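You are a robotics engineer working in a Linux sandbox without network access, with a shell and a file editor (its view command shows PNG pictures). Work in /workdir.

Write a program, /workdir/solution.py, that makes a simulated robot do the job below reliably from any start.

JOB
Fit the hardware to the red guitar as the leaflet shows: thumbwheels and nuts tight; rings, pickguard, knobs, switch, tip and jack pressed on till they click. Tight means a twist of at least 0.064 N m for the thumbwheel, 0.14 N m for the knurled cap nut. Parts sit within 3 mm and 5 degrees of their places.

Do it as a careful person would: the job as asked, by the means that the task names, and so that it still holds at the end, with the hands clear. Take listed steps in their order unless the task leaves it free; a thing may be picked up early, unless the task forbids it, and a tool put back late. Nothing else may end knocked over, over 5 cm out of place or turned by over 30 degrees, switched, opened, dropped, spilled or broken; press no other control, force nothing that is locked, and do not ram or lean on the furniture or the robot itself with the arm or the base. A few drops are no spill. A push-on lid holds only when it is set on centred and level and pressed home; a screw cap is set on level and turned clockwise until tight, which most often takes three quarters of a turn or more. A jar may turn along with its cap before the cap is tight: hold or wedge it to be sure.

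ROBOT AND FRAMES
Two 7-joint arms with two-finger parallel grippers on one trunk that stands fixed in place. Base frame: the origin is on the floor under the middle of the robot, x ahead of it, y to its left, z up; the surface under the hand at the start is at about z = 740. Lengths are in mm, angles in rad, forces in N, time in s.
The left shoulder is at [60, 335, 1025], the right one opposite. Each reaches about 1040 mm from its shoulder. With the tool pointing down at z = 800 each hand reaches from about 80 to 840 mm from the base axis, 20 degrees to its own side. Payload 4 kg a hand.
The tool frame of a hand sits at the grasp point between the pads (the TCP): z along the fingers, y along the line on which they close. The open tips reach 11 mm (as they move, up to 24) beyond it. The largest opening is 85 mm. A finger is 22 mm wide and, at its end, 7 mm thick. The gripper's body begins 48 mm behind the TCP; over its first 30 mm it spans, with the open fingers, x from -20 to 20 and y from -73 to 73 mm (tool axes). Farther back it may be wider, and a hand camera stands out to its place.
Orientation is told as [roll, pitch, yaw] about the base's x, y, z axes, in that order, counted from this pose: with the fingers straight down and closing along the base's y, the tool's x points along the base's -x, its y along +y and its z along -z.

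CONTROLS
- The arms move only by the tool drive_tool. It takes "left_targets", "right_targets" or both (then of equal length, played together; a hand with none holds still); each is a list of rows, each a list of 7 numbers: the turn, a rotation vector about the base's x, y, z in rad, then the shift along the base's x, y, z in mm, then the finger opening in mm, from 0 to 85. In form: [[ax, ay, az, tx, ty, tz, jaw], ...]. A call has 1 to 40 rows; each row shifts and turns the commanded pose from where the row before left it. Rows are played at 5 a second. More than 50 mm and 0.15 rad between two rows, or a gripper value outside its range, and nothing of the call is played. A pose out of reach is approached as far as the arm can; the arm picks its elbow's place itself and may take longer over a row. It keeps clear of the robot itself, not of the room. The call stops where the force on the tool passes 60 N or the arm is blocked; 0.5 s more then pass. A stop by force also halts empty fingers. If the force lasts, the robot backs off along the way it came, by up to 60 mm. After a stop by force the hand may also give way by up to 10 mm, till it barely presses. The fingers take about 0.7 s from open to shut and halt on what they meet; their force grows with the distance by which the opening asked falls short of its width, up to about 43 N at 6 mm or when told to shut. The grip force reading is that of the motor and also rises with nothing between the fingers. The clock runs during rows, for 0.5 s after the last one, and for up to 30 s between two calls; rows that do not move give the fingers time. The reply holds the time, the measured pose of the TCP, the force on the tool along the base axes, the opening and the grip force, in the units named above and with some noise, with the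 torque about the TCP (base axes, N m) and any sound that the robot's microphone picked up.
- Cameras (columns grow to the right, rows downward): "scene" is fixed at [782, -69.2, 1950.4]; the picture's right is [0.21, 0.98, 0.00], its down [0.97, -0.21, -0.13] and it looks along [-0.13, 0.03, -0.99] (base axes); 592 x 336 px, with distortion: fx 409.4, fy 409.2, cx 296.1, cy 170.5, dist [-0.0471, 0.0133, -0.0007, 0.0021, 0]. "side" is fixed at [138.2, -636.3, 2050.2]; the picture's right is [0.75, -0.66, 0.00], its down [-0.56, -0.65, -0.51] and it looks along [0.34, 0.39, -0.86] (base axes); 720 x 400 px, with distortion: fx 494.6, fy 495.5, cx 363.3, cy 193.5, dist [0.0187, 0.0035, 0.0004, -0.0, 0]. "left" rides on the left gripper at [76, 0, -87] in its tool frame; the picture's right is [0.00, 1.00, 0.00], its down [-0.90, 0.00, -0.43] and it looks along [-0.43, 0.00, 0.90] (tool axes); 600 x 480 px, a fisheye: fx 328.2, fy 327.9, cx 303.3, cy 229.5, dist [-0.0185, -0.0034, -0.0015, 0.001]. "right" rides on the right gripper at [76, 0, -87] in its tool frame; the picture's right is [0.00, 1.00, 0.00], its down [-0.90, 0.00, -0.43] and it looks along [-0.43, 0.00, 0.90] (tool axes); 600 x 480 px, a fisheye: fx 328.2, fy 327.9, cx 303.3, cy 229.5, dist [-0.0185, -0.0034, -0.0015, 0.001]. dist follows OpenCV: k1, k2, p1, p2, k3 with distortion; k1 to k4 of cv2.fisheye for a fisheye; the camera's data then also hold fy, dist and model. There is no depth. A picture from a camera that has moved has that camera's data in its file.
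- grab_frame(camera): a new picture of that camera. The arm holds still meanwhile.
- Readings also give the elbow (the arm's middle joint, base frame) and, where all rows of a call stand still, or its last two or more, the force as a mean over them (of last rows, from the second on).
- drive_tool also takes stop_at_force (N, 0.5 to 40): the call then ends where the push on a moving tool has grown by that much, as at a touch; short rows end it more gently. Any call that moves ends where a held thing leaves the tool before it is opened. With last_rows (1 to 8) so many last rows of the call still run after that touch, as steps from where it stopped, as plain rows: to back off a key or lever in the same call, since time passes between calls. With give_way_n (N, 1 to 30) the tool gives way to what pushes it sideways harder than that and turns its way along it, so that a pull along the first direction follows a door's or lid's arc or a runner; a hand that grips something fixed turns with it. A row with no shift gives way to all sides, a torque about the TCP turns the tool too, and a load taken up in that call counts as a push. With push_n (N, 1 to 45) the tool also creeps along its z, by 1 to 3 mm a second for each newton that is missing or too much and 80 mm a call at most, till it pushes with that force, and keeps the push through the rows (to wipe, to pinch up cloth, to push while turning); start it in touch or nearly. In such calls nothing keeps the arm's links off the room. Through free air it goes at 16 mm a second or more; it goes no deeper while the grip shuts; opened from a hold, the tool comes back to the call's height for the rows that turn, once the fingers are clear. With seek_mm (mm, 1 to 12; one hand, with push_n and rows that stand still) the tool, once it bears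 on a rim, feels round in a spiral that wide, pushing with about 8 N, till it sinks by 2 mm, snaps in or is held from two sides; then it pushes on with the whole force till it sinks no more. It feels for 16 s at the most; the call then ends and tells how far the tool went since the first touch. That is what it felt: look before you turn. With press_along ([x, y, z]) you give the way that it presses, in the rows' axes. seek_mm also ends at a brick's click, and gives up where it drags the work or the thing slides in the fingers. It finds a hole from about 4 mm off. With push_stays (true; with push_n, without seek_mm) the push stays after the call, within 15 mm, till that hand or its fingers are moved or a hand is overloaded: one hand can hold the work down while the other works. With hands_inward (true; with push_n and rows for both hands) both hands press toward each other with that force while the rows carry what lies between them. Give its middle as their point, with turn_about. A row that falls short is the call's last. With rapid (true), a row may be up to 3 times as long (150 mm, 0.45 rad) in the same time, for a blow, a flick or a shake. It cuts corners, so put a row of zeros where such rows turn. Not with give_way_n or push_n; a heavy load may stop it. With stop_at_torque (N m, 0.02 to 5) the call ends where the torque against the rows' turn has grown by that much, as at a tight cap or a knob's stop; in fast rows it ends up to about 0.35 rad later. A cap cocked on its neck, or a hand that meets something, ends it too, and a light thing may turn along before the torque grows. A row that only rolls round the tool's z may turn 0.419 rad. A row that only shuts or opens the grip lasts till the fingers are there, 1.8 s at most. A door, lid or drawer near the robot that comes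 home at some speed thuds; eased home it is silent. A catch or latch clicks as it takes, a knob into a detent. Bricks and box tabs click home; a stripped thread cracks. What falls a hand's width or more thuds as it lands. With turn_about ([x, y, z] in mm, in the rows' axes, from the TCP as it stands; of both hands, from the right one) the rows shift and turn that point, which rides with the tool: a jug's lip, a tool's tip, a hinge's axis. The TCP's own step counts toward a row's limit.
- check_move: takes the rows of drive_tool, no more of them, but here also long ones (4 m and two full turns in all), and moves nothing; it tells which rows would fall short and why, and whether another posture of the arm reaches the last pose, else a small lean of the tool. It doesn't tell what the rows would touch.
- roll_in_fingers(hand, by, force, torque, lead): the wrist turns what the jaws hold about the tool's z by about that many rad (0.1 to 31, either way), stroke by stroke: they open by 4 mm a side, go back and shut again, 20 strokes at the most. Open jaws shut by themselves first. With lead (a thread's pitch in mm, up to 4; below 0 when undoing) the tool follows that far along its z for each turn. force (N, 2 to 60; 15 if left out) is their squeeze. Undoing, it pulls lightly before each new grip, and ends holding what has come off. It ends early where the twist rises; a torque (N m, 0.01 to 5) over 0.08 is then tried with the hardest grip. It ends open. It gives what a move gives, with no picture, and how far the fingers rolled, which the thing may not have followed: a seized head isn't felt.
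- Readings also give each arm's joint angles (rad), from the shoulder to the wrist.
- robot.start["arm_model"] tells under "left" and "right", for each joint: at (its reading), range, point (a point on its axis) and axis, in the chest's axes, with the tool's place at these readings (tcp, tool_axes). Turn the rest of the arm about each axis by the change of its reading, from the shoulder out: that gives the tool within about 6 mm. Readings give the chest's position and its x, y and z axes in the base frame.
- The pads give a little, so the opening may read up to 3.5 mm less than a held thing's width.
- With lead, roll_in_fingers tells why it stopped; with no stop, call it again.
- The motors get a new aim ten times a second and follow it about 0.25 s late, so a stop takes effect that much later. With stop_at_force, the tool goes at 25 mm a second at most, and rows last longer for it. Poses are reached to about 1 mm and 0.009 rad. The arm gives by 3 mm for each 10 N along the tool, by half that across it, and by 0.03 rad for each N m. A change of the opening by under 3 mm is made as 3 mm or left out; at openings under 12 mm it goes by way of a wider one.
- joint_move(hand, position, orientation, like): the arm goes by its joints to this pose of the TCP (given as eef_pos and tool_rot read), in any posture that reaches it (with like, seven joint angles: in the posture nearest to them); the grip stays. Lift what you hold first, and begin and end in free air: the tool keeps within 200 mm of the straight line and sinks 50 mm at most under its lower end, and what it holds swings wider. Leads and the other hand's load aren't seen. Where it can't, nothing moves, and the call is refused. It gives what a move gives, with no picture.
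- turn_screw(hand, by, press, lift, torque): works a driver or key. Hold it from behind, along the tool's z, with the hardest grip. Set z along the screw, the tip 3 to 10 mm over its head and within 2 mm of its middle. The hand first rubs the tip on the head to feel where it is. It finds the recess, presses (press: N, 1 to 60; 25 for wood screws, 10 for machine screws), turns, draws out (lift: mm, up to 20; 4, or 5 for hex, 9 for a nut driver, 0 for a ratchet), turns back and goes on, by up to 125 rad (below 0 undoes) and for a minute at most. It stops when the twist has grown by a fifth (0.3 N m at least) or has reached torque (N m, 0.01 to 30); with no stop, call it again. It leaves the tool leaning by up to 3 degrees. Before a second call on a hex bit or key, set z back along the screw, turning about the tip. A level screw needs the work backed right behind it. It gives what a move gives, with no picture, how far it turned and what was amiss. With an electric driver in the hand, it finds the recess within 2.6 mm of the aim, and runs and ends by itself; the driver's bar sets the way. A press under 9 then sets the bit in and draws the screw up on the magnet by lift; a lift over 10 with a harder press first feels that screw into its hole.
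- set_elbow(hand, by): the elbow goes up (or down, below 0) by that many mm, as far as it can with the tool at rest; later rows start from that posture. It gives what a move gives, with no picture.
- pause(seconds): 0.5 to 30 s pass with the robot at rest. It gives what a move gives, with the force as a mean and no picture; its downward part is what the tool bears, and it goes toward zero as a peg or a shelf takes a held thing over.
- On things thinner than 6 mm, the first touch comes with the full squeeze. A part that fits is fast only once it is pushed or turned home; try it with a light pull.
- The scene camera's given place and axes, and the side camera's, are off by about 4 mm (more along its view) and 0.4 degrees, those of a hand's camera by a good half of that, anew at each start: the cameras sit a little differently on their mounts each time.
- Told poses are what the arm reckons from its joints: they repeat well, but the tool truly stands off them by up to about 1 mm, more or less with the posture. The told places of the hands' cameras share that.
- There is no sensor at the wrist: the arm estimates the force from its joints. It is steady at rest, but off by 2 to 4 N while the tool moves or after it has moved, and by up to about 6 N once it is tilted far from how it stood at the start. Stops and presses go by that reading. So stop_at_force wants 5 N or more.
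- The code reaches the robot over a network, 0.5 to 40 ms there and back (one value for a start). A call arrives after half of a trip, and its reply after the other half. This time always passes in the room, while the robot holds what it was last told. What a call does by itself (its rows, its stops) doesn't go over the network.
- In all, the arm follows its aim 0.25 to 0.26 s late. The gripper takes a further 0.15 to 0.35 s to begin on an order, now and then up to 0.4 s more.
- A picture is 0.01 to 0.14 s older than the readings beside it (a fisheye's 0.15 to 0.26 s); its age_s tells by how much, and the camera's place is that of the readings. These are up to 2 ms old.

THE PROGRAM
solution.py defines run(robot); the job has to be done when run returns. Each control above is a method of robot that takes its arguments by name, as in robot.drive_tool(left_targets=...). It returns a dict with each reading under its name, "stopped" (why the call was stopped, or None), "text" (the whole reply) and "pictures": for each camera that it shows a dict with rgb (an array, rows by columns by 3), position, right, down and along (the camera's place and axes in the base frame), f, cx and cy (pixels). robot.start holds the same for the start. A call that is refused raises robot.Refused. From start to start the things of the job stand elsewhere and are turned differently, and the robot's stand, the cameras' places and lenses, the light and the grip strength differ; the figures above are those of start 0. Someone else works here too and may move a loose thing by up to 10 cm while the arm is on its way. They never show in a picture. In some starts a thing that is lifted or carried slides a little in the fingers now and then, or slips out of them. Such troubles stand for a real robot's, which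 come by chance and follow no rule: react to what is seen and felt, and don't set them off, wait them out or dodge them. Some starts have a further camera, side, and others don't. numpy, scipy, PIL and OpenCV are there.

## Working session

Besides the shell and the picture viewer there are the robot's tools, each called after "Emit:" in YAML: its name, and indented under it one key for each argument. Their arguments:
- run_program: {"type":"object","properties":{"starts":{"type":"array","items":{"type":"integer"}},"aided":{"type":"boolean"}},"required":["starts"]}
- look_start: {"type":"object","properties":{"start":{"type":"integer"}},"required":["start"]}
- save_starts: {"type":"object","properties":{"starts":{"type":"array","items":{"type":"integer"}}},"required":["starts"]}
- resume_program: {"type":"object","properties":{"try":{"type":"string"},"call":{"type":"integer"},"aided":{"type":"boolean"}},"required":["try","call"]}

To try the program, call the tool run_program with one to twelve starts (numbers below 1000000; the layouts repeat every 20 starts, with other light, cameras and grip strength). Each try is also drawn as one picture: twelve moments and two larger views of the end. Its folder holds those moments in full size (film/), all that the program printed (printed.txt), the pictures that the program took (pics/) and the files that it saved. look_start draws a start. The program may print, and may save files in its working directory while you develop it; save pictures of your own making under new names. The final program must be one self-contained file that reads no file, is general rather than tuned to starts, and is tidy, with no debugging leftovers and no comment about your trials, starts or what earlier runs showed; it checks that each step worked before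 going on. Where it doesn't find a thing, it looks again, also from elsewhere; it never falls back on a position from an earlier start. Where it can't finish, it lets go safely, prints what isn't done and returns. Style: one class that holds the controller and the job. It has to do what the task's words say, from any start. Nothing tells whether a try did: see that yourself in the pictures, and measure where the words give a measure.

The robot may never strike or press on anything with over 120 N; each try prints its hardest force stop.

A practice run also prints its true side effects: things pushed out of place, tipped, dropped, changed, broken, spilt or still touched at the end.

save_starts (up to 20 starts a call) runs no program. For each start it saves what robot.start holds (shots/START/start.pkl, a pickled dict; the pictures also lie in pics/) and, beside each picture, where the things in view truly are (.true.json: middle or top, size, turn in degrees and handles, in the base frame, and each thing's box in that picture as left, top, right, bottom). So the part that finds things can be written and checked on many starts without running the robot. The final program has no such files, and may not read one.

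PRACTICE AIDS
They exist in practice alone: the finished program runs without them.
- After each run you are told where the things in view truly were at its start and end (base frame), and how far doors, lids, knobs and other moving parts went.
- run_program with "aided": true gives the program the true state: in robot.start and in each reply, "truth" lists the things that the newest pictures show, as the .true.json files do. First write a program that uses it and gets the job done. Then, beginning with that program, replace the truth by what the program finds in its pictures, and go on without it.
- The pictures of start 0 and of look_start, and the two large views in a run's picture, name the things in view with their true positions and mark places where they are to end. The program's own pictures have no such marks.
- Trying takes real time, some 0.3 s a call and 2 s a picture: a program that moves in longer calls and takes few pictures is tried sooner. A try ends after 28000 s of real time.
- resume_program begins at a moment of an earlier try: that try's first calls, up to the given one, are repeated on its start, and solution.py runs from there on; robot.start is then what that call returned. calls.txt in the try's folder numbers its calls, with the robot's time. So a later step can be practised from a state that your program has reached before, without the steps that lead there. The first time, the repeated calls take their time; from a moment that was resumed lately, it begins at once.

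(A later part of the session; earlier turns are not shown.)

```bash
cd /workdir && sed -n 330,640p src/f_job.py
```

```text
        grasp = pose @ plan.grasp
        way_in = unit(UP - grasp[2, 1] * grasp[:3, 1])
        self.move(shifted(grasp, 36 * way_in))
        self.move(grasp, step=5, stop_at_force=9)
        if length(self.pose()[:3, 3] - grasp[:3, 3]) > 2.5:
            self.move(shifted(grasp, 36 * way_in), step=10)
            raise self.doubt(thing, "the fingers met something on their way to it")
        self.grip(0)
        if not hold.width - 4.5 < self.width() < plan.width + 2.5:
            self.grip(plan.opening)
            raise self.doubt(thing, "the fingers did not close on it")
        held = squeezed(hold, pose, self.pose()) if self.width() < hold.width + 2.5 else inverse(self.pose()) @ pose
        self.load = SimpleNamespace(name=thing.name, hold=hold, held=held, gripped=held, width=self.width())
        self.loose = [other for other in self.loose if other is not thing]

    def lift(self, seated):
        """Lifts the gripped part with a light pull; tells whether it came. Only a seated one may hold fast."""
        start = self.aim
        self.move(shifted(start, 10 * UP), step=2.5, settle=0, stop_at_force=10)
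        came = not self.state["stopped"]
        if not came:
            self.move(start, step=2.5)
        if not came and not seated:
            self.enter(self.load.name, self.pose() @ self.load.held)
            self.let_go(8)
            raise self.doubt(self.loose[-1], "it is caught on something")
        self.misses = 0
        return came

    def drag(self, thing):
        """Slides a part that can't be gripped where it lies into the open, with the fingertips on its top."""
        self.misses = 0
        plan = plan_drag(thing.name, thing.pose, self.scene(thing))
        if not plan:
            raise self.shun(thing, "the hands can't get at it")
        hand, pose, shift = plan
        self.use(hand)
        self.hover(pose, 0)
        self.move(shifted(pose, 20 * UP), step=10, settle=0, stop_at_force=9)
        self.move(shifted(pose, -6 * UP), step=2, settle=0, stop_at_force=6)
        touched = self.state["stopped"] and self.aim[2, 3] < pose[2, 3] + 12
        if touched:
            self.move(shifted(self.aim, shift), step=4, push_n=6, press_along=[0, 0, -1])
            thing.pose = shifted(thing.pose, shift)
        self.ease()
        self.move(shifted(self.aim, 30 * UP), step=10, settle=0)
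        if not touched:
            raise self.shun(thing, "the fingertips did not find it")

    def set_down(self, pose):
        """Lowers the held part to a pose on a flat top and lets go of it."""
        self.travel(shifted(pose @ inverse(self.load.held), 18 * UP))
        self.sight_load(self.look())
        self.move(shifted(self.aim, -21 * UP), step=2, settle=0, stop_at_force=6)
        name, pose = self.load.name, self.pose() @ self.load.held
        lying = toppled(name, pose)
        self.let_go(10 if lying is pose else 85)
        self.enter(name, lying)

    def put_aside(self):
        """Sets the held part down on the nearest free place."""
        load, scene = self.load, self.scene()
        for lean in KINDS[load.name].leans:
            rest = laid_down(load.name, load.held, lean)
            places = [] if rest is None else spots(self.hand, load.name, load.hold, load.held, rest, scene, self.aim[:3, 3], self.hand)
            if places:
                return self.set_down(places[0])
        raise RuntimeError("there is no place to set it down")

    def let_go(self, spare):
        """Takes the push off, opens the fingers a little and draws them up."""
        width, self.load = self.width(), None
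        self.ease()
        self.grip(width + spare)
        self.aim = self.pose()
        self.move(shifted(self.aim, 30 * UP), step=10, settle=0)

    def over(self, step, height):
        """The hand pose near its present one that holds the part at a height above its seat."""
        load, seat = self.load, self.seat(step)
        repeats = KINDS[load.name].repeats
        yaw = yaw_of(inverse(seat) @ self.aim @ load.held)
        return seat @ level(0, 0, height, round(yaw / repeats) * repeats if repeats else yaw) @ inverse(load.held)

    def height(self, step):
        return (inverse(self.seat(step)) @ self.pose() @ self.load.held)[2, 3]

    def put_on(self, step):
        """Brings the held part over its seat, lines it up by sight and lowers it till it rests there."""
        fits = FITS[step.name]
        caught = fits.rest + min(0.55 * (fits.entry - fits.rest), 2) if fits.click is None else fits.entry - 2.5
        poses, costs = seatings(self.hand, step.name, self.load.held, self.seat(step), self.scene())
        self.travel(shifted(poses[costs.argmin()], (fits.entry + 10) * UP))
        for _ in range(3):
            for height in (fits.entry + 4, fits.entry + 2):
                self.line_up(step)
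                self.move(self.over(step, height), step=10)
            self.move(self.over(step, fits.rest - 5), step=2, settle=0, stop_at_force=7)
            self.bear_down()
            if self.height(step) > caught:
                self.push(10, seek_mm=3)
                self.bear_down()
            upside_down = step.name == TWO_FACED and self.height(step) < 0.4 * fits.rest
            if self.height(step) < caught and not upside_down:
                return
            self.ease()
            self.move(self.over(step, fits.entry + 8), step=5)
            if upside_down:
                self.load.held = self.load.gripped = turned_over(step.name, self.load.held)
                raise RuntimeError("its thread does not take this way up")
        raise RuntimeError("it does not go onto its seat")

    def line_up(self, step):
        """Sights the held part and what it goes onto in one picture."""
        view = self.look()
        slid, share = self.sight_load(view)
        if slid > 2 or share < 0.2 or abs(self.width() - self.load.width) > 2:
            raise RuntimeError("it has slid in the fingers")
        others = [(SHAPES[step.name], view.tool @ self.load.held)]
        if not self.sight_guitar(view, others):
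            self.move(shifted(self.aim, 160 * UP))
            guitar, share = find_guitar([self.look()], self.guitar_shape())
            self.guitar = guitar if share > 0.35 else self.guitar
            raise RuntimeError("the guitar is no longer where it was seen")
        if step.on:
            part = self.carrier(step)
            shape = above(SHAPES[part.name], -part.pose[2, 3] - 0.2)
            pose, share = fit(shape, self.guitar @ part.pose, [view], (0.001, 0.001, 0.004, 0.5, 0.5, 0.05), (3, 2, 2),
                              others + close_to(shape, self.guitar @ part.pose, self.things(part)))
            if share > 0.25:
                part.pose = inverse(self.guitar) @ pose

    def fasten(self, step):
        """Makes the held part fast on its seat and lets go of it; tells whether it was felt or heard to be."""
        fits = FITS[step.name]
        if fits.torque:
            return self.screw_down(step)
        if fits.click is not None:
            return self.press_home(step)
        self.let_go(7)
        return True

    def screw_down(self, step):
        """Turns the part down its thread till it has twice stood well over the twist that makes it tight."""
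        fits, seat = FITS[step.name], self.seat(step)
        rise = self.pose()[2, 3] - seat[2, 3] - self.height(step)
        to_go, stops = min(self.height(step), fits.rest), 0
        self.ease()
        self.load = None
        for _ in range(8):
            self.hear(self.robot.roll_in_fingers(hand=self.hand, by=min(25.0, 2 * PI * max(to_go, 0) / PITCH + 6),
                                                 force=15, torque=fits.torque, lead=PITCH))
            self.aim, self.jaw = self.pose(), self.width()
            to_go -= PITCH * float(self.state.get("fingers rolled", 0)) / (2 * PI)
            stopped = self.state["stopped"] or ""
            stops += ("twist" in stopped or "too hard" in stopped) and to_go < 1
            if stops == 2 or to_go < -4 or "nothing" in stopped:
                break
            self.move(tool(seat[:3, 3] + (rise + max(to_go, 0)) * UP, lean_and_spin(self.aim)[1]), step=5)
        self.move(shifted(self.aim, 30 * UP), step=10, settle=0)
        return stops == 2

    def press_home(self, step):
        """Presses harder and harder till the part clicks: in the grip, and failing that with the fingertips."""
        for force in (14, 20, 26, 32):
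            if not self.clicked:
                self.push(force)
        self.let_go(7)
        if not self.clicked:
            opening, seat = FITS[step.name].click, self.seat(step)
            top = seat[2, 3] + SHAPES[step.name].skin[:, 2].max() + fingertip(opening)
            self.move(frame((*self.aim[:2, 3], top + 12), self.aim[:3, :3]), step=10)
            self.grip(opening)
            self.move(shifted(self.aim, -40 * UP), step=2, settle=0, stop_at_force=7)
            for force in (20, 30, 40):
                if not self.clicked:
                    self.push(force)
            self.ease()
            self.move(shifted(self.aim, 30 * UP), step=10, settle=0)
        return self.clicked

    def confirm(self, step, released, fast):
        """Checks in pictures that a part sits on its seat, and enters it on the map."""
        repeats = KINDS[step.name].repeats
        turned = level(0, 0, 0, round(yaw_of(inverse(self.seat(step)) @ released) / repeats) * repeats if repeats else 0)
        self.grip(85)
        views = []
        for heading in (None, PI / 2, -PI / 2) if fast else ():
            views.append(self.look() if heading is None else self.look_at(self.seat(step)[:3, 3], heading, 150))
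            self.sight_guitar(views[-1], [(SHAPES[step.name], self.seat(step))])
            seat = self.seat(step) @ turned
            shape = above(SHAPES[step.name], self.guitar[2, 3] - seat[2, 3] - 0.2)
            pose, share = fit(shape, seat, views, (0.02, 0.02, 0.02 if repeats else 0.001, 1, 1, 1), (6, 4, 3, 2, 2),
                              close_to(shape, seat, self.things()))
            self.report = (share, (inverse(seat) @ pose)[:3, 3], tilt_of(inverse(seat) @ pose))
            if share > 0.25 and length(pose[:3, 3] - seat[:3, 3]) < 2.2 and tilt_of(pose) < 0.07:
                self.loose = [thing for thing in self.loose if not self.on_guitar(thing)]
                self.fitted.append(SimpleNamespace(name=step.name, pose=inverse(self.guitar) @ seat))
                return
        self.enter(step.name, released)
        raise RuntimeError("it does not sit on its seat" if fast else "it did not come fast")

    # Moving

    def pose(self):
        turned = Rotation.from_euler("xyz", self.state[f"{self.hand}_tool_rot"]).as_matrix()
        return frame(self.state[f"{self.hand}_eef_pos"], turned @ POINTING_DOWN)

    def width(self):
        return float(np.clip(self.state[f"{self.hand}_grip_width"], 0, 85.3))

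    def twist(self):
        return PI - self.state[f"{self.hand}_joint angles"][6]

    def hear(self, reply):
        self.state = reply
        self.clicked |= any(sound in str(reply.get("heard")) for sound in ("snap", "click"))

    def twisted(self, by):
        """Whether the elbow stands more than some angle off the side on which the plans count on it."""
        return abs(wrap(self.state[f"{self.hand}_joint angles"][2] + SWIVEL)) > by

    def use(self, hand):
        """Makes a hand the working one; the other waits at its side."""
        if self.hand and (hand != self.hand or self.twisted(1.5)):
            self.park()
        if hand != self.hand:
            self.hand, self.jaw = hand, 85.0
            self.aim = self.pose()

    def park(self):
        """Takes the working hand to its side, and its arm into a plain posture."""
        place, yaw = [330, 560 * SIDE[self.hand], 1000], 1.5 * SIDE[self.hand]
        if self.cells is None:
            self.move(tool(place, yaw))
        else:
            self.travel(tool(place, yaw))
        if self.twisted(0.4):
            with suppress(self.robot.Refused):
                self.hear(self.robot.joint_move(hand=self.hand, position=place, orientation=[0, 0, yaw], like=PARKED))
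            self.aim = self.pose()

    def move(self, pose, jaw=None, step=48, settle=2, **options):
        """Takes the working hand straight to a pose and lets it settle there for some rows."""
        self.jaw = float(np.clip(self.jaw if jaw is None else jaw, 0, 85))
        poses = [*way_between(self.hand, self.aim, pose, self.twist(), step), *[pose] * settle]
        rows = [[*map(float, turn_of(b @ inverse(a))), *map(float, (b - a)[:3, 3]), self.jaw]
                for a, b in zip(poses, poses[1:])]
        for first in range(0, len(rows), 40):
            self.hear(self.robot.drive_tool(**{f"{self.hand}_targets": rows[first:first + 40]}, **options))
            if self.state["stopped"]:
                break
        astray = length((self.pose() - pose)[:3, 3]) + 50 * length(turn_of(self.pose() @ inverse(pose)))
        self.aim = self.pose() if self.state["stopped"] or "push_n" in options or astray > 4 else pose
        if self.load and (self.width() < 1.5 or "left the tool" in (self.state["stopped"] or "")):
            self.load, self.last_seen = None, np.r_[self.aim[:2, 3], TABLE + BOARD]
            raise RuntimeError("it slipped out of the fingers")
        if self.state["stopped"] and not options:
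            raise RuntimeError(f"the arm {self.state['stopped']}")

    def grip(self, opening):
        self.move(self.aim, opening, settle=3)

    def push(self, force, **options):
        self.move(self.aim, settle=6, push_n=force, press_along=[0, 0, -1], **options)

    def bear_down(self):
        """Pushes lightly till the hand sinks no further."""
        for _ in range(4):
            height = self.pose()[2, 3]
            self.push(6)
            if height - self.pose()[2, 3] < 2.5:
                return

    def ease(self):
        """Draws the commanded pose back by as much as the arm gives under its push."""
        push = self.state[f"{self.hand}_contact_force"][2]
        if push > 2:
            self.move(shifted(self.aim, GIVE * push * UP), settle=1)
            self.aim = self.pose()

    def travel(self, goal):
        """Takes the working hand to a pose over all that is in the way; an empty hand arrives wide open."""
        width = round(self.width())
        points = np.vstack(hand_points(width, width) + (carry(self.load.held, SHAPES[self.load.name].skin),)
                           if self.load else hand_points(85, 0))
        corners = plan_route(self.hand, self.aim, goal, self.twist(), self.scene(), points)
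        step = 28 if self.load else 48
        for number, corner in enumerate(corners):
            if length(corner - self.aim) > 0.01 and length(corner - goal) > 0.01:
                self.move(corner, step=step, settle=0)
            if number == 0 and not self.load and self.jaw < 85:
                self.move(self.aim, 85, settle=0)
        for _ in range(3):
            self.move(goal, step=step)
            if self.aim is goal:
                return
        raise RuntimeError("the arm does not get there")


def run(robot):
    GuitarJob(robot).run()
```

```bash
cd /workdir && cat src/cb_find.py
```

```text
# Finding things. A site holds views with all that is known struck out, cells with the heights of the firm
# ground and of the tops of all things, and the shapes and poses of the others that may hide a part.

FAINT = 0.035  # a reading less sure than this is of nothing


def middle_of(thing):
    return carry(thing.pose, SHAPES[thing.name].middle)


def turned_over(name, pose):
    middle = SHAPES[name].middle
    return pose @ frame(middle, turn((PI, 0, 0))) @ frame(-middle)


def grid(low, high, step):
    """Cells over a stretch of the table, their rows along x."""
    x, y = np.meshgrid(np.arange(low[0], high[0], step), np.arange(low[1], high[1], step), indexing="ij")
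    return SimpleNamespace(low=np.array(low[:2], float), step=step, places=np.dstack([x, y]), shape=x.shape)


def fill(image, cells, outline, value):
    corners = np.round((np.asarray(outline)[:, 1::-1] - cells.low[::-1]) / cells.step * 16).astype(np.int32)
    cv2.fillPoly(image, [corners], float(value), shift=4)
    return image


def look_up(image, cells, points):
    return sample(image, (points[..., 1::-1] - cells.low[::-1]) / cells.step, False)


def chart(views, cells, z, paints, reach=1.3, ground=None):
    """For each paint, how well the views agree that the cells show it at a height, where no ground hides them."""
    points = np.dstack([cells.places, np.broadcast_to(z, cells.shape)]).reshape(-1, 3)
    sums, weights = np.zeros((len(paints), len(points))), np.zeros(len(points))
    for view in views:
        to = points - view.pose[:3, 3]
        near = np.flatnonzero(to[:, 0] ** 2 + to[:, 1] ** 2 < (reach * to[:, 2]) ** 2)
        for rise in () if ground is None else (12, 24, 34):
            passed = points[near] + rise * to[near] / to[near, 2:]
            near = near[passed[:, 2] > look_up(ground, cells, passed)]
        tints = tints_at(view, points[near])
        weight = (tints > 0) * (200 / np.linalg.norm(to[near], axis=1)) ** 2
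        weights[near] += weight
        for total, paint in zip(sums, paints):
            total[near] += weight * np.log(0.1 + 0.9 * suit(paint, tints))
    agreed = (np.exp(sums / np.maximum(weights, 1e-9)) - 0.1) / 0.9
    return np.where(weights > 0, agreed, np.nan).astype(np.float32).reshape(-1, *cells.shape)


def correlate(image, kernel):
    return cv2.filter2D(np.nan_to_num(image), -1, kernel.astype(np.float32), borderType=cv2.BORDER_CONSTANT)


def find_guitar(views, shape):
    """The guitar's pose, from its red outline and its cavities, and the share of its edges that were found."""
    cells = grid((200, -600), (1100, 600), 4)
    red, = chart(views, cells, TABLE + BODY, ["red"], 2.0)
    around = grid((-260, -260), (261, 261), 4)
    guesses = []
    for yaw in np.arange(0, 2 * PI, PI / 40):
        axes = turn((0, 0, yaw))[:2, :2].T
        body = fill(np.zeros(around.shape), around, GUITAR_OUTLINE @ axes, 1)
        kernel = 2 * body - cv2.dilate(body, np.ones((13, 13)))
        for outline in CAVITIES.values():
            fill(kernel, around, outline @ axes, -1)
        scores = correlate(red - 0.4, kernel)
        guesses.append((scores.max(), level(*cells.places.reshape(-1, 2)[scores.argmax()], TABLE + BODY, yaw)))
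    guess = max(guesses, key=lambda g: g[0])[1]
    views = best_views(views, guess[:3, 3], 3, False)
    return max((fit(shape, guess @ level(x, y, 0), views, (0.002, 0.002, 0.06, 8, 8, 0.5), (12, 8, 5, 3, 2, 2))
                for x, y in ((0, 0), (5, 5), (5, -5), (-5, 5), (-5, -5))), key=lambda result: result[1])


def best_views(views, point, count, inside=True):
    """The nearest views that show a point."""
    showing = [v for v in views if not inside or tints_at(v, np.reshape(point, (1, 3)))[0] > 0]
    return sorted(showing, key=lambda v: length(v.pose[:3, 3] - point))[:count]


def blobs(mask, least):
    count, labels, stats, _ = cv2.connectedComponentsWithStats(mask.astype(np.uint8), connectivity=4)
    return [labels == i for i in range(1, count) if stats[i, cv2.CC_STAT_AREA] >= least]


def round_patch(size):
    return cv2.getStructuringElement(cv2.MORPH_ELLIPSE if size > 4 else cv2.MORPH_RECT, (size, size))


def opened(mask, size):
    return cv2.morphologyEx(mask.astype(np.uint8), cv2.MORPH_OPEN, round_patch(size)) > 0


def find_boards(views, cells):
    """The outlines of the wooden boards that the parts are laid out on."""
    wood, = chart(views, cells, TABLE + BOARD, ["wood"])
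    outlines = []
    for blob in blobs(opened(wood > 0.5, 3), 12000 / cells.step ** 2):
        middle, size, angle = cv2.minAreaRect(cells.places[blob].astype(np.float32))
        outlines.append(cv2.boxPoints((middle, np.add(size, 2 * cells.step), angle)).astype(float))
    return outlines


def from_above(shape, pose, step):
    """Points all over what a part shows from above, and the numbers of their paints."""
    middle, solids = carry(pose, shape.middle), shape.solids + shape.marks
    places = grid(middle - shape.radius, middle + shape.radius, step).places.reshape(-1, 2)
    eye, rays = middle + 4000 * UP, unit(np.c_[places - middle[:2], np.full(len(places), -4000)])
    depth, which = cast(solids, carry(inverse(pose), eye), rays @ pose[:3, :3])
    met = which >= 0
    return eye + rays[met] * depth[met, None], np.array([PAINTS.index(solid.paint) for solid in solids])[which[met]]


def pattern(name, lean):
    """What a part that lies at some tilt shows from above."""
    shape = SHAPES[name]
    rest = frame(axes=turn(lean * shape.long))
    rest[:3, 3] = -np.r_[carry(rest, shape.middle)[:2], carry(rest, shape.skin)[:, 2].min()]
    step = 1.5 if shape.radius < 30 else 3.0
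    points, paints = from_above(shape, rest, step)
    repeats = KINDS[name].repeats if lean in (0, PI) else 2 * PI
    yaws = np.linspace(0, repeats, max(1, round(repeats * max(shape.radius, 25) / 7)), endpoint=False)
    return SimpleNamespace(name=name, rest=rest, places=points[:, :2], paints=paints, yaws=yaws,
                           area=len(paints) * step ** 2, layer=int(points[:, 2].mean() > 13))


PATTERNS = [pattern(name, lean) for name in SHAPES for lean in KINDS[name].lies]


def guesses(blob, names, evidence, cells, ground, beyond):
    """The poses of parts that best explain a blob in the charts, the best first.

    Their middles lie within the blob or, where it may show just a piece of a part, up to some way beyond."""
    area = blob.sum() * cells.step ** 2
    hull = fill(np.zeros(cells.shape, np.uint8), cells, hull_of(cells.places[blob]), 1)
    middles = np.argwhere(cv2.dilate(hull, round_patch(2 * round(beyond / cells.step) + 1)))
    stride = int(np.sqrt(len(middles) / (2000 if beyond else 500))) + 1
    middles = middles[~np.any(middles % stride, 1)]
    found = []
    for shown in PATTERNS:
        if shown.name in names and (beyond or 0.12 * area < shown.area < 1.8 * area):
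            turned = (shown.places @ (1, 1j) / cells.step) * np.exp(1j * shown.yaws)[:, None]
            offsets = (np.round(turned.real) + shown.paints * cells.shape[0]) * cells.shape[1] + np.round(turned.imag)
            scores = np.array([evidence[shown.layer].take(
                (middles @ (cells.shape[1], 1))[:, None] + offset, mode="clip").mean(1) for offset in offsets.astype(int)])
            for half in np.array_split(np.arange(len(scores)), 2 if shown.yaws[-1] > PI else 1):
                yaw, middle = np.unravel_index(scores[half].argmax(), scores[half].shape)
                cell = tuple(middles[middle])
                found.append(SimpleNamespace(
                    name=shown.name, gain=scores[half].max() * shown.area,
                    pose=level(*cells.places[cell], ground[cell], shown.yaws[half[yaw]]) @ shown.rest))
    return sorted(found, key=lambda guess: -guess.gain)


def likeness(shape, pose, views, others=()):
    """How well pictures show a model's paints within its outline, and something else around it."""
    inner, outer = [], []
    for view in views:
        pixels = project(view, carry(pose, shape.skin))
        low, high = pixels.min(0) - 7, pixels.max(0) + 7
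        stride = max(1.0, np.sqrt(np.prod(high - low) / 2500))
        pixels = grid(low, high, stride).places
        tints = sample(view.tints, pixels, False).astype(int)
        rays, eye = rays_of(view, pixels.reshape(-1, 2)), view.pose[:3, 3]
        solids = shape.solids + shape.marks
        depth, which = cast(solids, carry(inverse(pose), eye), rays @ pose[:3, :3])
        for other, at in others:
            met = cast(other.solids, carry(inverse(at), eye), rays @ at[:3, :3])[0]
            tints[(met < depth).reshape(tints.shape)] = 0
        which = which.reshape(tints.shape)
        apart = stride * cv2.distanceTransform((which < 0).astype(np.uint8), cv2.DIST_L2, 3)
        outer.append(1 - suit("thing", tints[(apart > 2) & (apart < 5 + stride) & (tints > 0)]))
        for number, solid in enumerate(solids):
            inner.append(suit(solid.paint, tints[(which == number) & (tints > 0)]))
    inner, outer = np.concatenate(inner), np.concatenate(outer)
    return (inner.mean(), outer.mean()) if min(len(inner), len(outer)) > 20 else (0.0, 0.0)


def find_ground(views, cells, guitar):
    """The heights of the table and its boards (-inf beside it) and of the big things that are no part of the job."""
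    table, raised, red = chart(views, cells, TABLE + 2, ["table", "raised", "red"], 1.7)
    ground = fill(np.full(cells.shape, -np.inf, np.float32), cells, hull_of(cells.places[opened(table > 0.5, 7)]), TABLE)
    for outline in find_boards(views, cells):
        fill(ground, cells, outline, TABLE + BOARD)
    body = fill(np.zeros(cells.shape), cells, carry(guitar, np.pad(GUITAR_OUTLINE, ((0, 0), (0, 1)))), 1)
    raised = (raised > 0.5) & (ground == TABLE) & (cv2.dilate(body, np.ones((13, 13))) == 0)
    raised = cv2.medianBlur(raised.astype(np.uint8), 5)
    clutter, free = np.zeros(cells.shape, np.float32), ground > 0
    for blob in blobs(opened(raised, round(80 / cells.step)), 1):
        blob = blob.astype(np.uint8)
        for _ in range(round(30 / cells.step)):
            blob = cv2.dilate(blob, None) & raised
        if np.nanmean(red[blob > 0]) < 0.05:
            rise = np.minimum(6 + 1.2 * cells.step * cv2.distanceTransform(blob, cv2.DIST_L2, 3), 45) * blob
            free &= ~opened(blob, round(30 / cells.step))
        else:
            rise = leaflet_rise(cells, hull_of(cells.places[blob > 0]), guitar[:2, 3])
            free &= rise == 0
        clutter = np.maximum(clutter, (TABLE + rise) * (rise > 0))
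    return ground, clutter, free


def leaflet_rise(cells, footprint, guitar):
    """How high the leaflet stands: it leans back from the edge that faces the guitar."""
    corners = cv2.approxPolyDP(footprint, 8, True)[:, 0]
    sides = list(zip(corners, np.roll(corners, -1, 0)))
    start, end = min(sides, key=lambda side: length((side[0] + side[1]) / 2 - guitar) - length(side[1] - side[0]))
    way = unit(end - start)
    back = way[::-1] * (1, -1) * np.sign(way[::-1] * (1, -1) @ (start - guitar))
    along, behind = (cells.places - start) @ way, (cells.places - start) @ back
    reach = ((footprint - start) @ way)[(footprint - start) @ back < 60]
    return np.clip(2.2 * (behind + 4), 0, 285) * ((along > reach.min() - 4) & (along < reach.max() + 4) & (behind < 290))


def rests(shape, pose, site):
    """The poses near a given one in which a part may rest on other things, or on the ground just beside them."""
    middle = carry(pose, shape.middle)
    skin = carry(pose, shape.skin) - middle
    leans = np.clip(14 / shape.radius, 0.3, 0.8) * np.linspace(-1, 1, 21)
    turns = Rotation.from_rotvec([(x, y, 0) for x in leans for y in leans]).as_matrix()
    points, found = skin @ turns.transpose(0, 2, 1) + middle * (1, 1, 0), {}
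    for floor in (site.tops, cv2.erode(site.ground, round_patch(7))):
        heights = (look_up(floor, site.cells, points) - points[..., 2]).max(1).astype(np.float32).reshape(21, 21)
        heights += 0.3 * np.hypot(*np.meshgrid(leans, leans))
        lowest = np.pad((heights == cv2.erode(heights, np.ones((7, 7))))[1:-1, 1:-1], 1).ravel()
        for i in sorted(np.flatnonzero(lowest), key=heights.take)[:2] + [len(turns) // 2]:
            found[i, round(heights.take(i))] = frame((*middle[:2], heights.take(i)), turns[i]) @ frame(-middle) @ pose
    return list(found.values())


def edge_shares(shape, pose, views, others):
    """The share of a model's edges that the views show, and that of its marks in the view that shows them best."""
    found, worth, marks = 0.0, 1e-6, []
    for view in views:
        edges = seek_edges(shape, pose, view, 2, others)
        hit, mark = edges.found * np.exp(-0.5 * edges.offset ** 2), edges.mark
        found, worth = found + hit[~mark] @ edges.worth[~mark], worth + edges.worth[~mark].sum()
        facing = unit(view.pose[:3, 3] - edges.points) @ pose[:3, :3] * shape.edges[edges.index, 6:9]
        mark &= facing.sum(1) > 0.4
        if mark.sum() > 6:
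            marks.append(hit[mark].mean())
    return found / worth, max(marks, default=None)


def bore_odds(name, pose, views):
    """What it says for a round part's pose that views of its underside do or don't show the dark bore."""
    contrasts = []
    bore = next((mark for mark in SHAPES[name].marks if mark.paint == "bore" and mark.low < 0), None)
    for view in views if bore and not KINDS[name].repeats else ():
        if unit(view.pose[:3, 3] - pose[:3, 3]) @ pose[:3, 2] < -0.3:
            rim = np.pad(bore.outline, ((0, 0), (0, 1)))
            pixels = project(view, carry(pose, np.vstack([0.35 * rim, 1.55 * rim])))
            if sample(view.clear, pixels, False).all():
                light = sample(view.image, pixels + grid((-2, -2), (2.1, 2.1), 1).places.reshape(-1, 1, 2)).sum(2) + 20
                inner, outer = np.split(light, 2, axis=1)
                contrasts.append(np.log(np.sort(outer, axis=1)[:, 1] / inner.mean(1)).max())
    return np.interp(max(contrasts), (0.06, 0.16), (0.5, 2.5)) if contrasts else 1.0


def close_to(shape, pose, things):
    """Those of some shapes with their poses that are close enough to a part to hide it."""
    middle = carry(pose, shape.middle)
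    return [(other, at) for other, at in things
            if length(carry(at, other.middle) - middle) < other.radius + shape.radius + 30]


def examine(name, pose, site):
    """A part fitted to a site's views from a guessed pose, with how sure that is."""
    shape = SHAPES[name]
    views, others = best_views(site.views, carry(pose, shape.middle), 4), close_to(shape, pose, site.others)
    if not views:
        return SimpleNamespace(name=name, pose=pose, sure=0.0, terms=())
    pose, _ = fit(shape, pose, views, (0.05, 0.05, 0.2, 6, 6, 1.5), (7, 5, 3, 2, 2), others)
    share, marks = edge_shares(shape, pose, views, others)
    inside, around = likeness(shape, pose, views, others)
    skin = carry(pose, shape.skin)
    nearby = skin + np.array([(4, 4, 0), (4, -4, 0), (-4, 4, 0), (-4, -4, 0)])[:, None]
    sunk = np.percentile(look_up(site.ground, site.cells, nearby).min(0) - skin[:, 2], 92)
    afloat = (skin[:, 2] - look_up(site.tops, site.cells, nearby).max(0)).min()
    gap = max(sunk * max(sunk / 4, 1), afloat, 0)
    usual = np.interp(tilt_of(pose), (0.1, 0.5, 1.6, 2.6), (1, 0.85, 0.8, 1 if name == "tailpiece bar" else 0.6))
    marked = 1 if marks is None else np.interp(marks, (0, 0.25, 1), (0.45, 0.975, 1.65))
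    sure = share * inside * around * usual * marked / (1 + (gap / 5) ** 2)
    return SimpleNamespace(name=name, pose=pose, sure=float(sure), terms=(share, inside, around, -1 if marks is None else marks, gap))


def surest_first(readings):
    return sorted(readings, key=lambda reading: -reading.sure)


def polished(readings, site):
    """Some weak readings, the surest first, with what examining the surest of them from poses nearby brings."""
    def is_new(reading):
        return all(farthest(carry(reading.pose, 20 * np.eye(3)), carry(pose, 20 * np.eye(3))) > 3 for pose in tried)

    readings, tried = surest_first(readings), []
    while len(tried) < 4 and readings[0].sure < 0.3 and (best := next(filter(is_new, readings), None)):
        tried.append(best.pose)
        middle, ways = middle_of(best), (*np.eye(3), *-np.eye(3))
        changes = [frame(middle + 5 * way) for way in ways] + [frame(middle, turn(0.3 * way)) for way in ways]
        readings = surest_first(readings + [examine(best.name, change @ frame(-middle) @ best.pose, site)
                                            for change in changes])
    return readings


def variants(reading, site):
    """Other poses that a part may have which was read in some pose: the other way round, or at rest near it."""
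    pose, middle, turns = reading.pose, middle_of(reading), []
    if tilt_of(pose) > 0.7 or KINDS[reading.name].repeats > PI:
        turns.append(PI * UP)
    if PI in KINDS[reading.name].lies and abs(pose[2, 2]) > 0.7:
        turns.append(PI * pose[:3, 0])
    return [frame(middle, turn(by)) @ frame(-middle) @ pose for by in turns] + rests(SHAPES[reading.name], pose, site)


def every_way(name, middle, site):
    """Poses in which a part may lie at a place, turned in all manner of ways."""
    place = (*middle[:2], look_up(site.ground, site.cells, middle[None])[0])
    return [level(*place, yaw) @ shown.rest for shown in PATTERNS if shown.name == name
            for yaw in all_round(min(len(shown.yaws), 8))]


def settled(name, pose):
    """A fitted pose made exact where the part evidently lies on a flat top."""
    shape, tilt = SHAPES[name], tilt_of(pose)
    lean = min(KINDS[name].lies, key=lambda lean: abs(lean - tilt))
    if abs(lean - tilt) * shape.radius < 2.5:
        middle = carry(pose, shape.middle)
        pose = frame(middle, turn(unit(np.cross(UP, pose[:3, 2])) * (lean - tilt))) @ frame(-middle) @ pose
    gap = min((carry(pose, shape.skin)[:, 2].min() - TABLE - z for z in (0, BOARD, BODY)), key=abs)
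    return shifted(pose, -gap * UP) if abs(gap) < 2.5 else pose


def explained(view, things, name):
    """A view that says nothing where it shows some known things, unless a named part's colour lies over them."""
    view, seen = SimpleNamespace(**vars(view)), view.tints.astype(int)
    view.tints = view.tints.copy()
    paint = max(SHAPES[name].solids, key=lambda solid: solid.radius).paint if name else "table"
    for shape, pose in things:
        if unit(carry(view.into, carry(pose, shape.middle)))[2] > 0.3:
            outline = cv2.convexHull(np.round(project(view, carry(pose, shape.skin))).astype(np.int32))
            mask = cv2.polylines(cv2.fillConvexPoly(np.zeros_like(view.clear), outline, 1), [outline], True, 1, 5)
            inside = np.flatnonzero(mask * seen)
            tints = seen.take(inside)
            own = np.max([suit(solid.paint, tints) for solid in shape.solids + shape.marks], 0)
            view.tints.put(inside[suit(paint, tints) < own + 0.3], KNOWN)
    return view


def shadow(cells, name, pose, margin=0):
    """The cells that a part covers."""
    mask = fill(np.zeros(cells.shape, np.uint8), cells, hull_of(carry(pose, SHAPES[name].skin)), 1)
    size = 2 * round(margin / cells.step) + 1
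    return cv2.dilate(mask, np.ones((size, size))) > 0


def find_parts(names, free, site, lost=False):
    """Explains what lies on the free cells as parts: for each thing, its likeliest readings, the surest first.

    A lost part may be faint or partly hidden."""
    least, beyond = (FAINT, 0.7 * SHAPES[min(names)].radius) if lost else (0.12, 0)
    cells, thing = site.cells, PAINTS.index("thing")
    base = np.minimum(cv2.blur(cv2.dilate(site.tops, np.ones((5, 5))), (5, 5)), site.tops + BOARD)
    charts = [np.nan_to_num(chart(site.views, cells, base + rise, PAINTS, ground=site.ground)) for rise in (6, 16)]
    evidence = [0.6 * (c[thing] * free) + 0.6 * (c * free) - 0.5 for c in charts]
    taken = (np.maximum(charts[0][thing], charts[1][thing]) > 0.5) & free
    waiting, things = blobs(opened(taken, 2), 100 / cells.step ** 2), []
    while waiting:
        blob = waiting.pop()
        tries = guesses(blob, names, evidence, cells, base, beyond)
        tries = [guess for guess in tries[:16] if guess.gain > max(0.55 * tries[0].gain, 25)]
        readings = surest_first(examine(guess.name, pose, site)
                                for guess in tries for pose in rests(SHAPES[guess.name], guess.pose, site))
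        if readings and readings[0].sure > least:
            things.append(polished(readings, site) if lost else readings)
            covered = shadow(cells, things[-1][0].name, things[-1][0].pose, 2)
            for layer in evidence:
                layer[:, covered] = -0.3
            if (blob & covered).any():
                waiting += blobs(opened(blob & ~covered, 4), 130 / cells.step ** 2)
    return things
```

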